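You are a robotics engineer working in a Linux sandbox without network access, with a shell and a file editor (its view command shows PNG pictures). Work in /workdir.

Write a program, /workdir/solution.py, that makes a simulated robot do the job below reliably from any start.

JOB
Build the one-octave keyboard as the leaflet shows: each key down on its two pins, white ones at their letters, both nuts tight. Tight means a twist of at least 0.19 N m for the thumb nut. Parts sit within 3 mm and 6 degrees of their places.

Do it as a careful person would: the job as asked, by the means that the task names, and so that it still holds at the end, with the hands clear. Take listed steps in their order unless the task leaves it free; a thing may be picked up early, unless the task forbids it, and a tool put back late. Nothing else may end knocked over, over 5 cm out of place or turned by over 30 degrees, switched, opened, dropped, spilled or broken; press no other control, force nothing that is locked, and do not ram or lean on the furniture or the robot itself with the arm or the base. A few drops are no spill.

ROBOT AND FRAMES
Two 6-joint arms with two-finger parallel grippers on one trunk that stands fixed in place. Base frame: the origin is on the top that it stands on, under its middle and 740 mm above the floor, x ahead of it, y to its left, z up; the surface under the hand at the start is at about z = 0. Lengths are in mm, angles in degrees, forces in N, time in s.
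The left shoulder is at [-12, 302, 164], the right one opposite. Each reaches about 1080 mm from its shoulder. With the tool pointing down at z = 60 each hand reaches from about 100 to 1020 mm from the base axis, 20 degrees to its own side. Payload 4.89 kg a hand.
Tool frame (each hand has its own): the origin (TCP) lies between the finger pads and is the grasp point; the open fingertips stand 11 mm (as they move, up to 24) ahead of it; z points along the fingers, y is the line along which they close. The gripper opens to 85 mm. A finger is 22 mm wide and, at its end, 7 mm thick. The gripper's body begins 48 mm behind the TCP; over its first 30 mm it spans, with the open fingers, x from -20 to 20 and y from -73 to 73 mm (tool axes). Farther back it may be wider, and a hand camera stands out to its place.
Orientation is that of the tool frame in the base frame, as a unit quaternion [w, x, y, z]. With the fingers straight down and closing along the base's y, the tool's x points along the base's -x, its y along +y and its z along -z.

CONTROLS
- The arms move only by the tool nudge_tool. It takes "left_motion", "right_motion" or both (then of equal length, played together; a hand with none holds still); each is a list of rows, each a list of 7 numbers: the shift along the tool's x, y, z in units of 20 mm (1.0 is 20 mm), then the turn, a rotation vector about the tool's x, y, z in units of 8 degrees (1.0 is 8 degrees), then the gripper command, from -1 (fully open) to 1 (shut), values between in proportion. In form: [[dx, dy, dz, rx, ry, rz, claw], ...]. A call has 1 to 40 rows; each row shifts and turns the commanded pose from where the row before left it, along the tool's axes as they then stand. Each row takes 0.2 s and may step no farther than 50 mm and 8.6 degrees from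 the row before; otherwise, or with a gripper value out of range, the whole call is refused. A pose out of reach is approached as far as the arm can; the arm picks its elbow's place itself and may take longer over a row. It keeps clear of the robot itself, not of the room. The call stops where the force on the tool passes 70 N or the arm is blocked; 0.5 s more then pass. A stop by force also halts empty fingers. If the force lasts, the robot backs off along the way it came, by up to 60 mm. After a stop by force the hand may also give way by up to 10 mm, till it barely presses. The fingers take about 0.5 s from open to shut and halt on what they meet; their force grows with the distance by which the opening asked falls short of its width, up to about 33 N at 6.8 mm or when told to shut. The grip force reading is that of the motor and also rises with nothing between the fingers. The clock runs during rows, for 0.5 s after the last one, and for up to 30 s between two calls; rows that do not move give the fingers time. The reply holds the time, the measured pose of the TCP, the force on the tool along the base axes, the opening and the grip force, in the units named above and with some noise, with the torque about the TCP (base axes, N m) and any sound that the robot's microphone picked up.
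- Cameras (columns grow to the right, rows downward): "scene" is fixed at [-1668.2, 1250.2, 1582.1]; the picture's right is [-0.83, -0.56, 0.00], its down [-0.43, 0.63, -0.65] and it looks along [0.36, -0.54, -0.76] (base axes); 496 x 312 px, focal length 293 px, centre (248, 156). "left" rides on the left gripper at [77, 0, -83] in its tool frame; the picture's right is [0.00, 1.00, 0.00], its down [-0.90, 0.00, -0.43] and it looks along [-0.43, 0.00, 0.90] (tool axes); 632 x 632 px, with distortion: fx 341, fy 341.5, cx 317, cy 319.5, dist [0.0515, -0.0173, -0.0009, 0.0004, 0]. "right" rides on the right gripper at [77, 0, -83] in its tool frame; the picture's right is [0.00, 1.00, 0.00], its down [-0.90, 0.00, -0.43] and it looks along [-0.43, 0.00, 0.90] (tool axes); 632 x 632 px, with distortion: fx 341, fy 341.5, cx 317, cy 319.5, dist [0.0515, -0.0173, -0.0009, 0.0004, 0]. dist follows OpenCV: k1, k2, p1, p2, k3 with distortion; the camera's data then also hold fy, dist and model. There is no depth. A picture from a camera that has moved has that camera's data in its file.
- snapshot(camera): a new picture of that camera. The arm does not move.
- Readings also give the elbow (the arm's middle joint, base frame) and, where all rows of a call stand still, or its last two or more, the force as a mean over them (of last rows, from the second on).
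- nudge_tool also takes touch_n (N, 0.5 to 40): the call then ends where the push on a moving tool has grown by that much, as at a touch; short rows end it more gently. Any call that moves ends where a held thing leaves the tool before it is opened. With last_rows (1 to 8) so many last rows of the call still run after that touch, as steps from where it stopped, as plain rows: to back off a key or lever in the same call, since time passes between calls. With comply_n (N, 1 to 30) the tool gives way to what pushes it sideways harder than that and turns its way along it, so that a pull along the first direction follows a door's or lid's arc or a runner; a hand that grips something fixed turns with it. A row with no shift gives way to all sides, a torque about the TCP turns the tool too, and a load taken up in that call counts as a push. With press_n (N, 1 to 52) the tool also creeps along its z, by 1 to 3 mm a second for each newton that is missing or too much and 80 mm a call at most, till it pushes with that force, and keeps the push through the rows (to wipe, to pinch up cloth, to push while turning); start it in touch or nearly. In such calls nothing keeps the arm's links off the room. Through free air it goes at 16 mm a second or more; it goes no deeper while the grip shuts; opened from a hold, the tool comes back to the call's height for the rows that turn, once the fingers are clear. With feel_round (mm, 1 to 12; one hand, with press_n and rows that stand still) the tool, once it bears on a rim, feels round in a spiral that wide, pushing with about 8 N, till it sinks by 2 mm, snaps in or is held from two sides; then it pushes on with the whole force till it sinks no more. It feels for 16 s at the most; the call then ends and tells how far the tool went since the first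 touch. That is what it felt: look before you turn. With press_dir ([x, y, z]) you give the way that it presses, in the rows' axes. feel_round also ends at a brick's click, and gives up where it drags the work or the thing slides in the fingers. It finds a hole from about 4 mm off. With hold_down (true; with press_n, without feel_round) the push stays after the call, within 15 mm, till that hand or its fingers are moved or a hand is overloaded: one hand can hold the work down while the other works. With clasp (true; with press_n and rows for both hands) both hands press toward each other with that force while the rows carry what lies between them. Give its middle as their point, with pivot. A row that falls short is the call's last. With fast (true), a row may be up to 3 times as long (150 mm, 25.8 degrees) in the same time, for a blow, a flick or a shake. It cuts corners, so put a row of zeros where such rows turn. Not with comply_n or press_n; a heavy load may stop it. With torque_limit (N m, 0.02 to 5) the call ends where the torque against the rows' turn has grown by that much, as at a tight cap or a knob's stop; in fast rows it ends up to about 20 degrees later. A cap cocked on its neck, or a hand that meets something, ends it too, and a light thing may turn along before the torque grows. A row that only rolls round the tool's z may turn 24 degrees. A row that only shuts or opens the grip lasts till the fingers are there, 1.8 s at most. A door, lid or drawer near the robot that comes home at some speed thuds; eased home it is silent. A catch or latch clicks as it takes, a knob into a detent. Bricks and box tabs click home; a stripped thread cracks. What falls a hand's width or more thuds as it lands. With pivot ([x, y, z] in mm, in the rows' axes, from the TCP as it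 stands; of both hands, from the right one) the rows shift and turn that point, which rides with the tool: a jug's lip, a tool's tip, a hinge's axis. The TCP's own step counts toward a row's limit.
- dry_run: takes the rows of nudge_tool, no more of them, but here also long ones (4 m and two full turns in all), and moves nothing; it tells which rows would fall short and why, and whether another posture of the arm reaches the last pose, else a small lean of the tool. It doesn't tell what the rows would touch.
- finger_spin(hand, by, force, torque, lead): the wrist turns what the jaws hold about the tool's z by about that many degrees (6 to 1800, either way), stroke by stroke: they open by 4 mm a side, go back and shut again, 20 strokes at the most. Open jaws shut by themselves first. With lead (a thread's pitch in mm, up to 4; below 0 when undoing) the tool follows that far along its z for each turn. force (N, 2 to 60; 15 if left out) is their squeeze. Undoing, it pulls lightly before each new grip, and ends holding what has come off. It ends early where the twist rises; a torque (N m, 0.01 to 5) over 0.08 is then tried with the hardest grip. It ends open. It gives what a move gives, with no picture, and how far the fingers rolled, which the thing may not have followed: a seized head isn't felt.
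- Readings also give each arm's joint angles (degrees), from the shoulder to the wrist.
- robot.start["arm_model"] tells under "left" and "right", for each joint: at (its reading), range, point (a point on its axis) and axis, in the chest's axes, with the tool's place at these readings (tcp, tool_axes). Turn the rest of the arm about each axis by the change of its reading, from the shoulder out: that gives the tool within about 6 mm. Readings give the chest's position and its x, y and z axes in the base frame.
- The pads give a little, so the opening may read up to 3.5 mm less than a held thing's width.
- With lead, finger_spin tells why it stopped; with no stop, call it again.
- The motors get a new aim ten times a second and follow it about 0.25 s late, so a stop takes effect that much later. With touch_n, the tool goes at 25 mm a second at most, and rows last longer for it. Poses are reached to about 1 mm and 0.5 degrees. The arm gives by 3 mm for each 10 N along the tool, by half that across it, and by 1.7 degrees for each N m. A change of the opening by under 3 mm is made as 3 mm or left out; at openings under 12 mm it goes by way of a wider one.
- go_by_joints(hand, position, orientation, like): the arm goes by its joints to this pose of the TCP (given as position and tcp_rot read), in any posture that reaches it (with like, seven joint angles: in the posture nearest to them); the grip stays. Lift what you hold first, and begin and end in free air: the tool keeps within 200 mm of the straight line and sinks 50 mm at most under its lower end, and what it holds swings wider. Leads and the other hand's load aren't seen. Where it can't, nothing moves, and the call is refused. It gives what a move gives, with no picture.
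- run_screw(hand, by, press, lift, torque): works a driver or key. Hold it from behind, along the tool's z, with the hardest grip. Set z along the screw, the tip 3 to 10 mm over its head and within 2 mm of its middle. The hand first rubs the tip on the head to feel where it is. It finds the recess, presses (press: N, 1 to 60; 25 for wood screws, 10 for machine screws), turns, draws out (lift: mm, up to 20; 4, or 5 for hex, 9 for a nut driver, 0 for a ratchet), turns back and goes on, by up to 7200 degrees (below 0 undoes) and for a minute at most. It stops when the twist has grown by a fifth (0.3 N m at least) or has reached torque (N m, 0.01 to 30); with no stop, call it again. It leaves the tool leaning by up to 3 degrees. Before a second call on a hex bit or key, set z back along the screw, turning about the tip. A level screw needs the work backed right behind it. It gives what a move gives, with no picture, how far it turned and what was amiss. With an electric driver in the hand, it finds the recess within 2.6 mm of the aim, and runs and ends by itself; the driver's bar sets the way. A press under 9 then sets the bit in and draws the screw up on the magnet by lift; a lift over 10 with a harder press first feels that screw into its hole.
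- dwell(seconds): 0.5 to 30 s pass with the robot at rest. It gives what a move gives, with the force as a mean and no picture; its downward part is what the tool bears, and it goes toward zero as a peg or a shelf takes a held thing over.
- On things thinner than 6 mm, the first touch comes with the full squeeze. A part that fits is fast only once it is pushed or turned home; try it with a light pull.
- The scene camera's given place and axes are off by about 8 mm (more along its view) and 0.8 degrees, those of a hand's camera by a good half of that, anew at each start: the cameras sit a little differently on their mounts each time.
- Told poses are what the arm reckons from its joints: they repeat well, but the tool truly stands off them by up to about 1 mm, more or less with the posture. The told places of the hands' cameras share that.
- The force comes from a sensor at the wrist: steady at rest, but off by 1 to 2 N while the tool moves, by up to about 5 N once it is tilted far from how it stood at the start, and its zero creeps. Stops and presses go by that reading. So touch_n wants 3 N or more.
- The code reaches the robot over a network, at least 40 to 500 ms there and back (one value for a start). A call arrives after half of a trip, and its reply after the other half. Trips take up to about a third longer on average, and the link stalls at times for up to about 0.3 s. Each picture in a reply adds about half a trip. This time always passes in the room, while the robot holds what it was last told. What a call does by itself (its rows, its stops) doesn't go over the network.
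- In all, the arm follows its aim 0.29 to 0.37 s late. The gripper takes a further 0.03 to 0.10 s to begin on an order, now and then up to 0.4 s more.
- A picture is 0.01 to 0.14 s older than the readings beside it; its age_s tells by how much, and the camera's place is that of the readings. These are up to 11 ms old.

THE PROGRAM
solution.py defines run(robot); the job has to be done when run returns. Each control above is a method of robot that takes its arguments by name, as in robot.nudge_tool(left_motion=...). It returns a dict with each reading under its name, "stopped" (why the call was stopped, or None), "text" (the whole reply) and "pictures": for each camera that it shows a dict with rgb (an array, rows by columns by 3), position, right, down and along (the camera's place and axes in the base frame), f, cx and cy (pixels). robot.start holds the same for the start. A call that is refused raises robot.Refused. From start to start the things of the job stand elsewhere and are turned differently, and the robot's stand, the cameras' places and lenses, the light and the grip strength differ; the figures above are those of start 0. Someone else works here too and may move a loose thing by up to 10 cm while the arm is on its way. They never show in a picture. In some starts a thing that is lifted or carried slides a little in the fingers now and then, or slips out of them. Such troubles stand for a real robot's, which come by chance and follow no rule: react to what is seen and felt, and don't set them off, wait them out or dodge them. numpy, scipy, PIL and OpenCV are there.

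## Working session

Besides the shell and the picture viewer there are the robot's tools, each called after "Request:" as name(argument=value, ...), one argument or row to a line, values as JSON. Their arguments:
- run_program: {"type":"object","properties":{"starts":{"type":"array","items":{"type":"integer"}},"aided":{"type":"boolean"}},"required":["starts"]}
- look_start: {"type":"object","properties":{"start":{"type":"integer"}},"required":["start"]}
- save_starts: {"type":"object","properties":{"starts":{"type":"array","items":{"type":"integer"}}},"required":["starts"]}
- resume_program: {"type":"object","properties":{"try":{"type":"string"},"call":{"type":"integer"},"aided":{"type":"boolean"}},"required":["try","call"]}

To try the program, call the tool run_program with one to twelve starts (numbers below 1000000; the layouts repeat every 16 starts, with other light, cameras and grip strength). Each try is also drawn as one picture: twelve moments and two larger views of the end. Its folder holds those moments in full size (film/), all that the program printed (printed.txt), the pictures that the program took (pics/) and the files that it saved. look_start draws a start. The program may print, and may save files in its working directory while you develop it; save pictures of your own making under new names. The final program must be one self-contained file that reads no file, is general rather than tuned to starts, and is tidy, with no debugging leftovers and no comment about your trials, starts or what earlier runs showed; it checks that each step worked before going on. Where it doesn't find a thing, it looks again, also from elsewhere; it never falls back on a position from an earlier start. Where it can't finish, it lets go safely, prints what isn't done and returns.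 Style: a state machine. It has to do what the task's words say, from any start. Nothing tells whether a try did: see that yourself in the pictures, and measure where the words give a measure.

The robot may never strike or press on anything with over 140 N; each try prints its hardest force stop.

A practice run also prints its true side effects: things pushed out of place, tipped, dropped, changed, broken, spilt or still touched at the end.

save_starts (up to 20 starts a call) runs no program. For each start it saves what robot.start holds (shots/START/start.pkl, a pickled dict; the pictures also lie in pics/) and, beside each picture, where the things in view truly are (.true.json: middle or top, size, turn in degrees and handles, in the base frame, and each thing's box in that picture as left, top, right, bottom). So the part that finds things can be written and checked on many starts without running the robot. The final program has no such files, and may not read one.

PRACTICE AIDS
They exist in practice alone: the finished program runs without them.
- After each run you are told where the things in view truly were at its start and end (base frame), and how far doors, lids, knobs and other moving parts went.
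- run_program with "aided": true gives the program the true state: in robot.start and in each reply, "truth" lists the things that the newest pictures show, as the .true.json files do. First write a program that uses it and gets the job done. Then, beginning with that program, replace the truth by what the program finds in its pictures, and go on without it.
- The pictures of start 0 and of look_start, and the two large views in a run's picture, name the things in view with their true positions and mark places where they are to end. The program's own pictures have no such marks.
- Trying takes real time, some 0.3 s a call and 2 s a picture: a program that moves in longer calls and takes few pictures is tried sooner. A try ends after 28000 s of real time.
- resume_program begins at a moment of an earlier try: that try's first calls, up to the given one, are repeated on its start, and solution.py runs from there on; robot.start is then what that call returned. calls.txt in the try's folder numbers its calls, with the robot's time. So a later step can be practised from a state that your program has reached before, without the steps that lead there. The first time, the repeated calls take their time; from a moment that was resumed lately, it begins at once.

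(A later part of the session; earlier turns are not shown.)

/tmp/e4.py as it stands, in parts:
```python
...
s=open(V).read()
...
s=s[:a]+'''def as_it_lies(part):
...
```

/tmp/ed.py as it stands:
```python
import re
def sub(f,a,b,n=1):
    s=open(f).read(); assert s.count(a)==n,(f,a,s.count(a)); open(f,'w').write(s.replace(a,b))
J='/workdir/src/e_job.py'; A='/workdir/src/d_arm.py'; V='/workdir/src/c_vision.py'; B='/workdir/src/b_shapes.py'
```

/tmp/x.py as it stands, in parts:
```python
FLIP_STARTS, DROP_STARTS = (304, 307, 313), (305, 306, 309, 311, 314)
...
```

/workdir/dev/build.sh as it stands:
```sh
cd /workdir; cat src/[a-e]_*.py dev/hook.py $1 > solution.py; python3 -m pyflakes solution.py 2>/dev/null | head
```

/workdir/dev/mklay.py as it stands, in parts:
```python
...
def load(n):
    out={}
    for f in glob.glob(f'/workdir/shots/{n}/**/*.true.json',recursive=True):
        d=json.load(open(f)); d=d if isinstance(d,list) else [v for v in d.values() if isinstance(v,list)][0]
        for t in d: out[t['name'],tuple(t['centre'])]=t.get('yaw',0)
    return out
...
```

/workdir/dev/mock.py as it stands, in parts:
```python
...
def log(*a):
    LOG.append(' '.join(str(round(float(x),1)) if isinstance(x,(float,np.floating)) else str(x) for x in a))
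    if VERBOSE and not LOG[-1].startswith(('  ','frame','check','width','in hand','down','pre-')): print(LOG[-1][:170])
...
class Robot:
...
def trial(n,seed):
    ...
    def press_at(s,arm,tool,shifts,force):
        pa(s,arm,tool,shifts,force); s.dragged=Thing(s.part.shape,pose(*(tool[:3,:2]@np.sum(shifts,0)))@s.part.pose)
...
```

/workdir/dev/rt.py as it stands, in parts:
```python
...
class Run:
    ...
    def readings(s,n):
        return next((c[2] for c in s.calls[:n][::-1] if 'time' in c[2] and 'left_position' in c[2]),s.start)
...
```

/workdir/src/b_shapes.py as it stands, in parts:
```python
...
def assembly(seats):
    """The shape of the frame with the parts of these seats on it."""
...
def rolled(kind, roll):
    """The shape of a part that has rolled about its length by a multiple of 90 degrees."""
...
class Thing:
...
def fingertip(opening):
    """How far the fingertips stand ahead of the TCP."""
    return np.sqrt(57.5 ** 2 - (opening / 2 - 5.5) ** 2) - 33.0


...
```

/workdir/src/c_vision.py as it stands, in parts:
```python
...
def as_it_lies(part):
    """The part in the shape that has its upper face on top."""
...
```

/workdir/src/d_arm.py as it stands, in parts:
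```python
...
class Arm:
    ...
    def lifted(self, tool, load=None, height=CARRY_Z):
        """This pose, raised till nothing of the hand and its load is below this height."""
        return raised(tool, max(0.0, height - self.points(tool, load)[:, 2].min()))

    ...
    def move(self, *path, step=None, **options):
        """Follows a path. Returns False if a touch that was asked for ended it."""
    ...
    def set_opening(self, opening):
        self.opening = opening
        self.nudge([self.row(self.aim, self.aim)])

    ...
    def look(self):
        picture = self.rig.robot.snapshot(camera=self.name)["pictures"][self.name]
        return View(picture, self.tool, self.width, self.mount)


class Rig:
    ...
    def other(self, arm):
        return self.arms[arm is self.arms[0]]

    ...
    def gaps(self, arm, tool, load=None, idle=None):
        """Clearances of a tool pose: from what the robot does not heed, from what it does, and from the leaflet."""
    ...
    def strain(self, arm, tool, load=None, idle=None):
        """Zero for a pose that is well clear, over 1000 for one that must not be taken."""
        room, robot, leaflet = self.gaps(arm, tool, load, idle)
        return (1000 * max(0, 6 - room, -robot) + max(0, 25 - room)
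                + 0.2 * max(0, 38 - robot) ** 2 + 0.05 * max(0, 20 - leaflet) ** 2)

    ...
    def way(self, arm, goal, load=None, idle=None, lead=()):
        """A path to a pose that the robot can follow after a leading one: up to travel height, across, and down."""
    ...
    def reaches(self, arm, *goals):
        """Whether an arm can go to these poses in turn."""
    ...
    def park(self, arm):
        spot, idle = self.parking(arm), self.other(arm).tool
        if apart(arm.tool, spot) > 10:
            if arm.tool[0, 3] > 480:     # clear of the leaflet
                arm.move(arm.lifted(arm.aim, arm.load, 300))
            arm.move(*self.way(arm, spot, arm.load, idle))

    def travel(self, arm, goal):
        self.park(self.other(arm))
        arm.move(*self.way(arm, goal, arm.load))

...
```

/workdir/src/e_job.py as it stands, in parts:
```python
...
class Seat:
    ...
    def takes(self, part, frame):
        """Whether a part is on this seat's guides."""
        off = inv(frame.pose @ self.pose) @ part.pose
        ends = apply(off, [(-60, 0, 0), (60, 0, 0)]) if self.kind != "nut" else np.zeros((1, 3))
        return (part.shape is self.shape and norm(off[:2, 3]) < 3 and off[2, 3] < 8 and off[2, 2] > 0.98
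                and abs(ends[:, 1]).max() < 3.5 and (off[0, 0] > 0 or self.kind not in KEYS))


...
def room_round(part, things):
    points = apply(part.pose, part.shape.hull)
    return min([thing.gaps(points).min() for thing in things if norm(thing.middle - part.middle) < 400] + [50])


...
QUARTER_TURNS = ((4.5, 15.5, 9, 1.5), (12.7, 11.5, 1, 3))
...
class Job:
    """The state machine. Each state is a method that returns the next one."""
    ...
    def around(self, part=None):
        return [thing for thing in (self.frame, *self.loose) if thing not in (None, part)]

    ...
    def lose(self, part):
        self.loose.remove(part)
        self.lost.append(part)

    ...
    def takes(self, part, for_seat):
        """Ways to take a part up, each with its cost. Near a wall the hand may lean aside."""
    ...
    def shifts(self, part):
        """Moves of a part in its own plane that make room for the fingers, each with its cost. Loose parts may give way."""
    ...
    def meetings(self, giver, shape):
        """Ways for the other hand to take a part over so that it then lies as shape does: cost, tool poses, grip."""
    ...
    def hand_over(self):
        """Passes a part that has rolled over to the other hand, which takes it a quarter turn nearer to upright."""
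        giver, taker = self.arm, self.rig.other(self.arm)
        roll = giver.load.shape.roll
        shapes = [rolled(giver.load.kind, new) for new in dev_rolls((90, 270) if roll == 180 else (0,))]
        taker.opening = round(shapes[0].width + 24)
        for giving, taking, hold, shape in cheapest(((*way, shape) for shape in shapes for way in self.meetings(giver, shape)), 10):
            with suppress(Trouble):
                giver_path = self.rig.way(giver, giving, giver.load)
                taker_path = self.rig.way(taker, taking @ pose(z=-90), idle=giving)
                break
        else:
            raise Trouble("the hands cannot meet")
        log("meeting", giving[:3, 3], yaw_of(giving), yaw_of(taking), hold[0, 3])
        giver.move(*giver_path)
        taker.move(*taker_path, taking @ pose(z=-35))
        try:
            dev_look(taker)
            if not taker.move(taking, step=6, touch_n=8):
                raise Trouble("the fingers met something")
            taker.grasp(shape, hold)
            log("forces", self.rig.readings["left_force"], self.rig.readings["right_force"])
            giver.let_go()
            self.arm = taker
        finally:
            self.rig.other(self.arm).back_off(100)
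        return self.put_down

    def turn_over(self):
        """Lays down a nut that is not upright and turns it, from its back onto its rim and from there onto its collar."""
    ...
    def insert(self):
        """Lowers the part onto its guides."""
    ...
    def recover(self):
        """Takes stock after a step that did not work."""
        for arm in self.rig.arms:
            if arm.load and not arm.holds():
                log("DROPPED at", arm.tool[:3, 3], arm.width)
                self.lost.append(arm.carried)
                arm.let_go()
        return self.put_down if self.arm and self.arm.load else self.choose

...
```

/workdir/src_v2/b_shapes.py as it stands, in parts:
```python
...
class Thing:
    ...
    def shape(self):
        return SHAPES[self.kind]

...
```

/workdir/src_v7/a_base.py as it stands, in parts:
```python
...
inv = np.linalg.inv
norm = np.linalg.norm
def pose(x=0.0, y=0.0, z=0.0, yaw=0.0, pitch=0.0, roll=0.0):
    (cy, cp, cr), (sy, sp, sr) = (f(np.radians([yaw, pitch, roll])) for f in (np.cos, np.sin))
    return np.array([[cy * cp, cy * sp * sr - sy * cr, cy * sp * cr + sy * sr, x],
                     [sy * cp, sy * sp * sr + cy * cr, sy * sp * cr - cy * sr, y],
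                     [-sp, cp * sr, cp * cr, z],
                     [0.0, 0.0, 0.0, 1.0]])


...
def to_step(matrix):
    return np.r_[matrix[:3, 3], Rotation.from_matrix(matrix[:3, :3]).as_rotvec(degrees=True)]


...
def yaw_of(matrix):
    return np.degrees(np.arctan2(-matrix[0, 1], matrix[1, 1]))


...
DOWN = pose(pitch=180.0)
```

```bash
cd /workdir; cat > dev/x_inject.py <<'E'


# ---- drops, crowded keys and flipped nuts on purpose
import os as _os
_K = int(_os.getcwd().split("start")[-1]); _rng = np.random.default_rng(_K); _done = set()
_RIM, _DROP, _CROWD = (_K % 1000 in s for s in (RIM_STARTS, DROP_STARTS, CROWD_STARTS))
PATIENCE = 2400
def dev_look(arm): arm.look()
_carry, _plan = Job.carry, Job.plan
def carry(self):
    global QUARTER_TURNS
    arm, first = self.arm, self.seat not in _done
    _done.add(self.seat)
    if first and _RIM and self.seat.name == "the left nut":
        log("INJECT rim"); real, QUARTER_TURNS = QUARTER_TURNS, ((9, 15.5, 5, 1.5),)
        try: return self.turn_over()
        finally: QUARTER_TURNS = real
    if not (first and _DROP and _rng.random() < (0.8 if self.seat.kind == "nut" else 0.15)): return _carry(self)
    f = _rng.choice([0, 0.15, 0.4, 0.7, 1.0], p=[.25, .25, .2, .15, .15])
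    end = arm.lifted(self.frame.pose @ self.goal @ self.take.grip, arm.load)
    path = [p for p in self.rig.way(arm, end, arm.load) if p is not None]
    at = path[int(f * (len(path) - 1))] @ pose(roll=_rng.uniform(-30, 30) * (f < 1 or _rng.random() < .5))
    self.rig.travel(arm, arm.lifted(at, arm.load))
    log("INJECT", self.seat.name, f); part = arm.carried; arm.load = None; arm.set_opening(part.shape.width + 25); self.lost.append(part)
    return self.choose
def plan(self):
    key = ("crowd", self.seat.name)
    if not _CROWD or key in _done or self.seat.name not in ("the key C sharp", "the key C", "the key E"): return _plan(self)
    _done.add(key)
    part = min((p for p in self.loose if p.kind == self.seat.kind), key=lambda p: room_round(p, [q for q in self.loose if q is not p]))
    others = self.around(part)
    for far, side in itertools.product(range(4, 60, 2), (1, -1)):
        if room_round(Thing(part.shape, part.pose @ pose(0, side * far)), others) < -2:
            tool = part.pose @ pose(25, 0, 16 + fingertip(0)) @ DOWN
            arm = min(self.rig.arms, key=lambda arm: self.rig.strain(arm, tool) + 0.1 * norm(part.middle - arm.base))
            log("INJECT crowd", side * far, part.middle); self.lose(part)
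            self.press_at(arm, tool, [None, None, pose(0, side * far), None], 6)
            break
    return self.choose
Job.carry, Job.plan = carry, plan
E
python3 - <<'E'
exec(open('/tmp/ed.py').read())
sub(J,'''        for arm in self.rig.arms:
            try:
                self.rig.park(arm)''','''        for arm in self.rig.arms:
            try:
                self.rig.park(arm)''')
E
(echo; echo 'RIM_STARTS, DROP_STARTS, CROWD_STARTS = (400, 401, 402), (403, 404, 405, 406, 407, 408, 412, 415), (400, 401, 402, 409)'; cat dev/x_inject.py) > /tmp/x.py; sh dev/build.sh /tmp/x.py; sed -n 1,200p dev/mock.py | head -120
```

```text
"""Kinematic mock: tests the state machine and the planner, with vision replaced by the truth."""
import sys,pickle,glob,json,time,os
os.chdir('/tmp')
exec(''.join(open(f).read() for f in sorted(glob.glob('/workdir/src/[a-e]_*.py'))+['/workdir/dev/hook.py']))
VERBOSE=len(sys.argv)>3
LOG=[]
def log(*a):
    LOG.append(' '.join(str(round(float(x),1)) if isinstance(x,(float,np.floating)) else str(x) for x in a))
    if VERBOSE and not LOG[-1].startswith(('  ','frame','check','width','in hand','down','pre-')): print(LOG[-1][:170])
save_state=lambda j:None; save_seek=lambda *a:None
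LAY=pickle.load(open('/workdir/dev/layouts.pkl','rb'))
class V:
    def __init__(s,t): s.tool=t
class Robot:
    class Refused(Exception): pass
    def __init__(s,n):
        s.start=pickle.load(open(f'/workdir/shots/{n}/start.pkl','rb')); s.r={k:v for k,v in s.start.items() if k!='pictures'}; s.job=None; s.rows=0; s.worst=[1e9]*3
    def nudge_tool(s,left_motion=None,right_motion=None,**o):
        h='left' if left_motion else 'right'; rows=left_motion or right_motion; arm=[a for a in s.job.rig.arms if a.name==h][0]; T=arm.tool
        assert 1<=len(rows)<=40
        for r in rows:
            assert norm(r[:3])*20<=50 and norm(r[3:6])*8<=8.6, r
            T=T@from_step(np.array(r[:6])*(20,20,20,8,8,8)); s.rows+=1
            g=s.job.rig.gaps(arm,T,arm.load,s.job.rig.other(arm).tool); s.worst=np.minimum(s.worst,g)
            if (g[1]<20 or g[0]<6) and VERBOSE: print('    TIGHT',h,T[:3,3].round(),round(yaw_of(T)),np.round(g))
        if 'touch_n' in o and sys._getframe(4).f_code.co_name=='insert' and s.job.seat.kind=='nut':
            T=raised(T,6.5); stop='touch'
        else: stop=None
        q=Rotation.from_matrix(T[:3,:3]).as_quat(); w=(1-rows[-1][6])*42.5
        f=sys._getframe(4)
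        if f.f_code.co_name=='grasp': w=f.f_locals['shape'].width
        elif arm.load: w=arm.load.shape.width
        s.r={**s.r,h+'_position':list(T[:3,3]),h+'_tcp_rot':[q[3],*q[:3]],h+'_gripper_width':w,'stopped':stop,'time':s.rows*.1,'text':''}
        return s.r
    def dry_run(s,left_motion=None,right_motion=None):
        h='left' if left_motion else 'right'; rows=left_motion or right_motion; arm=[a for a in s.job.rig.arms if a.name==h][0]; T=arm.tool; s.dry=getattr(s,'dry',0)+1
        assert 1<=len(rows)<=40
        s.far=max(getattr(s,'far',0),sum(norm(r[:3])*20 for r in rows))
        for r in rows:
            T=T@from_step(np.array(r[:6])*(20,20,20,8,8,8))
            if s.job.rig.gaps(arm,T,None,s.job.rig.other(arm).tool)[1]<24: return {'text':'short'}
        return {'text':'every row is in reach'}
    def finger_spin(s,**k): return {**s.r,'stopped':'the twist at the wrist rose to the torque asked for'}
Arm.look=lambda s:V(s.tool)
fit=lambda *a,**k:(1.,1.); support=lambda *a,**k:(1.,1.); find_in_hand=lambda *a:1.; find_near=lambda *a:1.; merged=lambda v,k,o:k+FIRST(); find_parts=lambda *a:[]
def trial(n,seed):
    global find_closely,find_frame,FIRST,table_edge,find_stray,dev_drop
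    rng=np.random.default_rng(seed); L=LAY[n]; robot=Robot(n); job=Job(robot); robot.job=hints_job=job; LOG.clear()
    find_frame=lambda v:(Thing(SHAPES['frame'],L['frame']),1.); first=[Thing(SHAPES[k],p) for k,p in L['parts']]
    def find_closely(v,part,o):
        if part.kind=='nut' and job.seat.tries==1 and os.environ.get('FLIP'): part.shape=rolled('nut',180)
        return 1.
    def FIRST():
        r=first[:]; first.clear(); return r
    def dev_drop(job):
        if seed and rng.random()<.25 and job.seat.kind!='nut':
            job.origin=job.part.pose; job.rig.readings[job.arm.name+'_gripper_width']=0; raise Trouble('dropped')
    def find_stray(views,kind,others,hints):
        if hasattr(job,'dragged'): p=job.dragged; del job.dragged; return p
        if hasattr(job,'laid'): p=job.laid; del job.laid; return p
        if kind=='nut': return Thing(hints_job.lost[0].shape,hints_job.lost[0].pose)
        sh=rolled(kind,int(rng.choice([0,90,180,270])))
        for _ in range(200):
            if rng.random()<.3: p=job.frame.pose@pose(rng.normal(0,20),rng.normal(0,50),rng.uniform(40,65),rng.normal(0,20),rng.normal(0,8),rng.normal(0,10))
            else: p=job.origin@pose(rng.normal(0,15),rng.normal(0,20),-sh.low[2],rng.normal(0,8))
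            t=Thing(sh,p)
            if room_round(t,others)>0 and abs(t.middle[1])<job.rig.wall[-1]-46: return t
    pa=Job.press_at
    def press_at(s,arm,tool,shifts,force):
        pa(s,arm,tool,shifts,force); s.dragged=Thing(s.part.shape,pose(*(tool[:3,:2]@np.sum(shifts,0)))@s.part.pose)
    job.press_at=press_at.__get__(job)
    pd=Job.put_down
    def put_down(s):
        r=pd(s)
        if s.lost: s.laid=s.lost[-1]
        return r
    job.put_down=put_down.__get__(job)
    if os.environ.get('NOKEYS'): job.seats=[x for x in job.seats if x.kind not in KEYS]
    t=time.process_time(); job.run()
    c=lambda w:sum(l.startswith(w) for l in LOG)
    print(' start',n,seed,'rows',robot.rows,'gaps',robot.worst.round(),'cpu',round(time.process_time()-t),'drops',c('DROPPED'),'meet',c('meeting'),'drag',c('drag'),'dry',robot.dry,c('dry'),int(robot.far),'put',[l.split()[2] for l in LOG if l.startswith('put down')],'lean',[(l.split()[2],l.split()[-1]) for l in LOG if l.startswith('plan') and abs(float(l.split()[-1]))>1],[l[8:] for l in LOG if l.startswith('TROUBLE') and 'dropped' not in l],flush=True)
if __name__=='__main__':
    for n in eval(sys.argv[1]):
        for seed in eval(sys.argv[2]): trial(n,seed)
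```

```bash
cd /workdir; python3 - <<'E'
exec(open('/tmp/ed.py').read())
sub('dev/mock.py',"pose(*(tool[:3,:2]@np.sum(shifts,0)))@s.part.pose","tool@shifts[2]@inv(tool)@s.part.pose")
E
timeout 280 python3 dev/mock.py "[3,14]" "[1]" & FLIP=1 NOKEYS=1 timeout 280 python3 dev/mock.py "[0,9]" "[0]"; wait; python3 - <<'E'
import sys; sys.path.insert(0,'dev')
from rt import *
r=Run('021_start305'); s=pickle.load(open(r.d+'/states.pkl','rb')); print(sorted(s)); s=s[693]
class R: start={**r.start,**r.readings(693)}
job=Job(R); job.loose=[]; job.rig.wall=s['wall']
for seat,v in zip(job.seats,s['seats']): seat.filled,seat.down,seat.tight=v
job.frame=Thing(assembly([t for t in job.seats if t.filled]),np.array(s['frame']))
for yaw in (0,90,164):
  D=as_it_lies(Thing(rolled('nut',90),pose(271,-29,1,yaw))); print(to_step(D.pose),D.astray)
  print([(round(c),k.arm.name,to_step(k.grip@DOWN),round(k.depth,1)) for c,k in sorted(job.takes(D,False),key=lambda o:o[0])[:2]])
E
```

```text
The keyboard is built.
 start 0 0 rows 900 gaps [10. 28. 30.] cpu 28 drops 0 meet 0 drag 0 dry 177 72 1286 put [] lean [] []
The keyboard is built.
 start 9 0 rows 866 gaps [10. 29. 29.] cpu 15 drops 0 meet 0 drag 0 dry 86 0 1218 put [] lean [] []
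The keyboard is built.
 start 3 1 rows 3570 gaps [ -0.  48. -16.] cpu 80 drops 8 meet 9 drag 0 dry 401 52 1340 put ['sharp', 'sharp', 'sharp', 'D', 'D', 'D', 'E', 'E', 'stop', 'stop'] lean [] ['the hands cannot meet']
Not done: the key F sharp, the key G sharp, the key A sharp, the key C, the key D, the key E, the key F, the key G, the key A, the key B, the stop rail, the left nut, the right nut
 start 14 1 rows 1590 gaps [ 4. 54. 29.] cpu 157 drops 2 meet 1 drag 0 dry 935 560 951 put ['sharp', 'sharp', 'sharp', 'sharp', 'sharp', 'sharp', 'sharp', 'sharp', 'sharp', 'sharp', 'sharp', 'sharp', 'sharp', 'sharp', 'sharp'] lean [] ['the hands cannot meet', 'the hands cannot meet', 'the hands cannot meet', 'the hands cannot meet', 'the hands cannot meet', 'the hands cannot meet', 'the hands cannot meet', 'the hands cannot meet', 'the hands cannot meet', 'the hands cannot meet', 'the hands cannot meet', 'the hands cannot meet', 'the hands cannot meet', 'the hands cannot meet']
[50, 75, 101, 126, 151, 164, 176, 202, 206, 233, 246, 258, 285, 315, 319, 347, 373, 382, 394, 407, 419, 428, 440, 456, 484, 499, 526, 554, 567, 579, 607, 632, 645, 693, 723, 728, 740, 762, 826, 948]
[271. -29.   0.   0.   0.   0.] True
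[(47, 'right', array([ 0.  ,  0.  , 27.07,  0.  , -0.  ,  0.  ]), np.float64(8.8)), (52, 'left', array([ 0.  ,  0.  , 27.07,  0.  , -0.  ,  0.  ]), np.float64(8.8))]
[271. -29.   0.   0.   0.  90.] True
[(47, 'right', array([ 0.  ,  0.  , 27.07,  0.  , -0.  ,  0.  ]), np.float64(8.8)), (52, 'left', array([ 0.  ,  0.  , 27.07,  0.  , -0.  ,  0.  ]), np.float64(8.8))]
[271. -29.   0.   0.   0. 164.] True
[(47, 'right', array([ 0.  ,  0.  , 27.07,  0.  , -0.  ,  0.  ]), np.float64(8.8)), (52, 'left', array([ 0.  ,  0.  , 27.07,  0.  , -0.  ,  0.  ]), np.float64(8.8))]
```

```bash
cd /workdir; timeout 100 python3 dev/mock.py "[14]" "[1]" v | grep -v "^dry" | head -50
```

```text
calibrated right 1.0 [0. 0. 0. 0. 0. 0.] [351.15 -49.26   0.  ] -1.0
scan 310 -229.3 [ 310.   -229.26] [596, 595] C(304,-245) sharp(341,119) D(321,-440) sharp(361,159) E(383,-338) F(321,-195) sharp(313,200) G(275,-517) sharp(309,262) A(321
scan 310 -409.3 [ 310.   -409.26] [596, 595] C(304,-245) sharp(341,119) D(321,-440) sharp(361,159) E(383,-338) F(321,-195) sharp(313,200) G(275,-517) sharp(309,262) A(321
calibrated left 1.0 [0. 0. 0. 0. 0. 0.] [351.15 -49.26   0.  ] -1.0
scan 310 150.7 [310.   150.74] [596, 595] C(304,-245) sharp(341,119) D(321,-440) sharp(361,159) E(383,-338) F(321,-195) sharp(313,200) G(275,-517) sharp(309,262) A(321,-2
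scan 310 330.7 [310.   330.74] [596, 595] C(304,-245) sharp(341,119) D(321,-440) sharp(361,159) E(383,-338) F(321,-195) sharp(313,200) G(275,-517) sharp(309,262) A(321,-2
===== the felt rail 15.1
plan left felt rail [233. 359.   7.] [-39.2    0.    29.15   0.   -12.     0.  ] False 0.0
    TIGHT left [272. 359.  49.] -180 [  4.  67. 140.]
    TIGHT left [272. 359.  49.] -180 [  4.  67. 140.]
    TIGHT left [272. 359.  49.] -180 [  4.  67. 140.]
lifted 1.0 [ 0.  0. -0. -0. -0. -0.]
===== the key C sharp 27.6
plan left sharp [313.   200.    14.35] [62.   0.  27.5  0.  -0.   0. ] False 0.0
lifted 1.0 [ 0.  0. -0.  0.  0.  0.]
===== the key D sharp 34.3
plan left sharp [361.   159.    14.35] [62.   0.  27.5  0.  -0.   0. ] False 0.0
lifted 1.0 [-0.  0.  0. -0.  0. -0.]
TROUBLE dropped
DROPPED at [413.71 -17.45 132.5 ] 0
===== the key D sharp 38.1
seek sharp 373.2 -16.7
found (270, array([367.28, 156.77,   5.85]), array([0.  , 0.  , 8.65]))
===== the key D sharp 39.7
plan left sharp [367.28 156.77   5.85] [48.    0.   27.45  0.   -0.    0.  ] True 0.0
lifted 1.0 [-0.  0.  0.  0.  0. -0.]
meeting [287.86 206.63 140.78] 160.0 -20.0 0.0
forces [0.0, 0.0, 0.0] [0.0, 0.0, 0.0]
put down sharp 0 [336.   179.    14.35] 0.0
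===== the key D sharp 55.8
plan left sharp [336.   179.    14.35] [62.   0.  27.5  0.  -0.   0. ] False 0.0
lifted 1.0 [ 0.  0.  0. -0.  0.  0.]
===== the key F sharp 65.6
plan left sharp [341.   119.    14.35] [62.   0.  27.5  0.  -0.   0. ] False 0.0
lifted 1.0 [ 0. -0. -0.  0.  0.  0.]
TROUBLE dropped
DROPPED at [412.99 -58.74 132.5 ] 0
===== the key F sharp 69.3
seek sharp 372.5 -58.0
found (270, array([349.79, 110.58,   5.85]), array([0. , 0. , 1.7]))
===== the key F sharp 70.9
plan left sharp [349.79 110.58   5.85] [12.    0.   27.45  0.   -0.    0.  ] True 0.0
lifted 1.0 [-0.  0.  0.  0.  0. -0.]
TROUBLE the hands cannot meet
put down sharp 270 [336.   125.35   5.85] -0.0
===== the key F sharp 75.3
seek sharp 336.0 125.3
found (270, array([336.  , 125.35,   5.85]), array([0., 0., 0.]))
===== the key F sharp 77.3
plan left sharp [336.   125.35   5.85] [24.    0.   27.45  0.   -0.    0.  ] True 0.0
```

```bash
cd /workdir; cat > dev/t36.py <<'E'
import sys; sys.argv=sys.argv[:1]
src=open('/workdir/dev/mock.py').read().split("if __name__")[0]; exec(src)
_h=Job.hand_over
def hand_over(self):
    try: return _h(self)
    except Trouble:
        giver,taker=self.arm,self.rig.other(self.arm); shape=rolled(giver.load.kind,0)
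        for c,giving,taking,hold in sorted(self.meetings(giver,shape),key=lambda o:o[0])[:24]:
            res=[]
            for f in (lambda:self.rig.way(giver, giving, giver.load), lambda:self.rig.way(taker, taking @ pose(z=-90), idle=giving)):
                try: f(); res.append('ok')
                except Trouble as t: res.append(str(t)[-10:])
            print(round(c),giving[:3,3].round(),round(yaw_of(giving)),round(yaw_of(taking)),np.round(self.rig.gaps(giver,giving,giver.load)),np.round(self.rig.gaps(taker,taking)),np.round(self.rig.gaps(taker,taking@pose(z=-90),idle=giving)),res)
        sys.exit()
Job.hand_over=hand_over
trial(14,1)
E
timeout 400 python3 dev/t36.py
```

```text
25 [345. 175. 141.] 180 0 [ 34. 107. 119.] [130. 130. 206.] [103. 100. 245.] ['ok', 'o free way']
27 [315. 199. 141.] 180 0 [ 44.  83. 143.] [130.  97. 230.] [112. 100. 269.] ['ok', 'o free way']
29 [345. 223. 141.] 180 0 [ 49. 105. 119.] [130.  90. 206.] [135. 100. 245.] ['ok', 'o free way']
31 [315. 223. 141.] 180 0 [ 23.  68. 143.] [130.  75. 230.] [129. 100. 269.] ['ok', 'o free way']
33 [352. 134. 141.] 160 -20 [ 69. 167. 122.] [130. 117. 218.] [ 89. 100. 274.] ['ok', 'o free way']
33 [338. 141. 141.] -160 20 [ 48.  37. 126.] [130. 174. 187.] [ 94. 100. 209.] ['ok', 'o free way']
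34 [345. 175. 141.] 180 180 [ 34. 107. 119.] [130. 145. 181.] [103. 100. 220.] ['ok', 'o free way']
34 [345. 151. 141.] 180 0 [ 13. 105. 119.] [130. 151. 206.] [ 89. 100. 245.] ['ok', 'o free way']
34 [352. 146. 141.] 160 -20 [ 77. 166. 122.] [130. 107. 218.] [ 98. 100. 274.] ['ok', 'o free way']
36 [338. 153. 141.] -160 20 [ 34.  35. 126.] [130. 166. 187.] [ 99. 100. 209.] ['ok', 'o free way']
36 [315. 199. 141.] 180 180 [ 44.  83. 143.] [130. 107. 204.] [112. 100. 244.] ['ok', 'o free way']
37 [352. 170. 141.] 160 -20 [ 85. 166. 122.] [130.  87. 218.] [116. 100. 274.] ['ok', 'o free way']
38 [345. 223. 141.] 180 180 [ 49. 105. 119.] [130. 109. 181.] [133. 100. 220.] ['ok', 'o free way']
39 [322. 194. 141.] 160 -20 [ 44. 126. 146.] [130.  53. 241.] [130. 100. 298.] ['ok', 'o free way']
40 [352. 134. 141.] 160 160 [ 69. 167. 122.] [130. 141. 204.] [ 89. 100. 260.] ['ok', 'o free way']
40 [338. 141. 141.] -160 -160 [ 48.  37. 126.] [ 37. 174. 164.] [  2. 100. 186.] ['ok', 'o free way']
40 [315. 223. 141.] 180 180 [ 23.  68. 143.] [130.  91. 204.] [129. 100. 244.] ['ok', 'o free way']
41 [352. 146. 141.] 160 160 [ 77. 166. 122.] [130. 132. 204.] [ 98. 100. 260.] ['ok', 'o free way']
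41 [352. 218. 141.] 160 -20 [ 52. 145. 122.] [130.  53. 218.] [153. 100. 274.] ['ok', 'o free way']
43 [338. 153. 141.] -160 -160 [ 34.  35. 126.] [ 42. 166. 164.] [  8. 100. 186.] ['ok', 'o free way']
43 [345. 151. 141.] 180 180 [ 13. 105. 119.] [130. 158. 181.] [ 89. 100. 220.] ['ok', 'o free way']
44 [352. 170. 141.] 160 160 [ 85. 166. 122.] [130. 113. 204.] [116. 100. 260.] ['ok', 'o free way']
44 [356. 128. 141.] 140 -40 [ 95. 217. 121.] [130.  87. 216.] [122. 100. 288.] ['ok', 'o free way']
44 [322. 218. 141.] 160 -20 [ 26. 112. 146.] [130.  34. 241.] [150.  97. 298.] ['ok', 'o free way']
```

```bash
cd /workdir; python3 - <<'E'
exec(open('/tmp/ed.py').read())
sub(J,'''            with suppress(Trouble):
                giver_path = self.rig.way(giver, giving, giver.load)
                taker_path = self.rig.way(taker, taking @ pose(z=-90), idle=giving)
                break
''','''            if self.rig.reaches(giver, giving):
                self.rig.travel(giver, giving)
                with suppress(Trouble):
                    path = self.rig.way(taker, taking @ pose(z=-90), idle=giving)
                    break
''')
sub(J,'''        giver.move(*giver_path)
        taker.move(*taker_path, taking''','''        taker.move(*path, taking''')
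E
timeout 560 python3 dev/mock.py "[14,3,0]" "[1]" & timeout 560 python3 dev/mock.py "[7,11,5]" "[2]"; wait
```

```text
The keyboard is built.
 start 7 2 rows 2789 gaps [ -4.  28. -54.] cpu 84 drops 4 meet 5 drag 0 dry 275 0 1590 put ['sharp', 'sharp', 'sharp', 'E', 'A', 'stop', 'nut'] lean [] []
The keyboard is built.
 start 14 1 rows 3563 gaps [  4.  36. -21.] cpu 89 drops 8 meet 9 drag 0 dry 339 0 1491 put ['sharp', 'sharp', 'sharp', 'D', 'D', 'E', 'E', 'stop', 'stop', 'nut'] lean [] []
The keyboard is built.
 start 11 2 rows 2466 gaps [10. 29. 15.] cpu 57 drops 4 meet 5 drag 0 dry 248 0 1447 put ['sharp', 'sharp', 'sharp', 'E', 'A'] lean [('G', '-10.0')] []
The keyboard is built.
 start 3 1 rows 3381 gaps [ -0.  48. -16.] cpu 84 drops 8 meet 9 drag 0 dry 332 0 1340 put ['sharp', 'sharp', 'sharp', 'D', 'D', 'E', 'E', 'stop', 'stop'] lean [] []
The keyboard is built.
 start 5 2 rows 2699 gaps [  4.  29. -25.] cpu 59 drops 4 meet 5 drag 0 dry 256 0 1296 put ['sharp', 'sharp', 'sharp', 'E', 'A', 'nut', 'nut'] lean [] []
The keyboard is built.
 start 0 1 rows 4507 gaps [-26.  27.   0.] cpu 128 drops 11 meet 13 drag 1 dry 499 64 1228 put ['sharp', 'sharp', 'sharp', 'D', 'D', 'E', 'E', 'A', 'A', 'B', 'B', 'stop', 'stop', 'nut'] lean [('F', '10.0'), ('G', '-10.0'), ('B', '-4.5')] []
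```

```bash
cd /workdir; sh dev/build.sh /tmp/x.py
```

```text
(no output)
```

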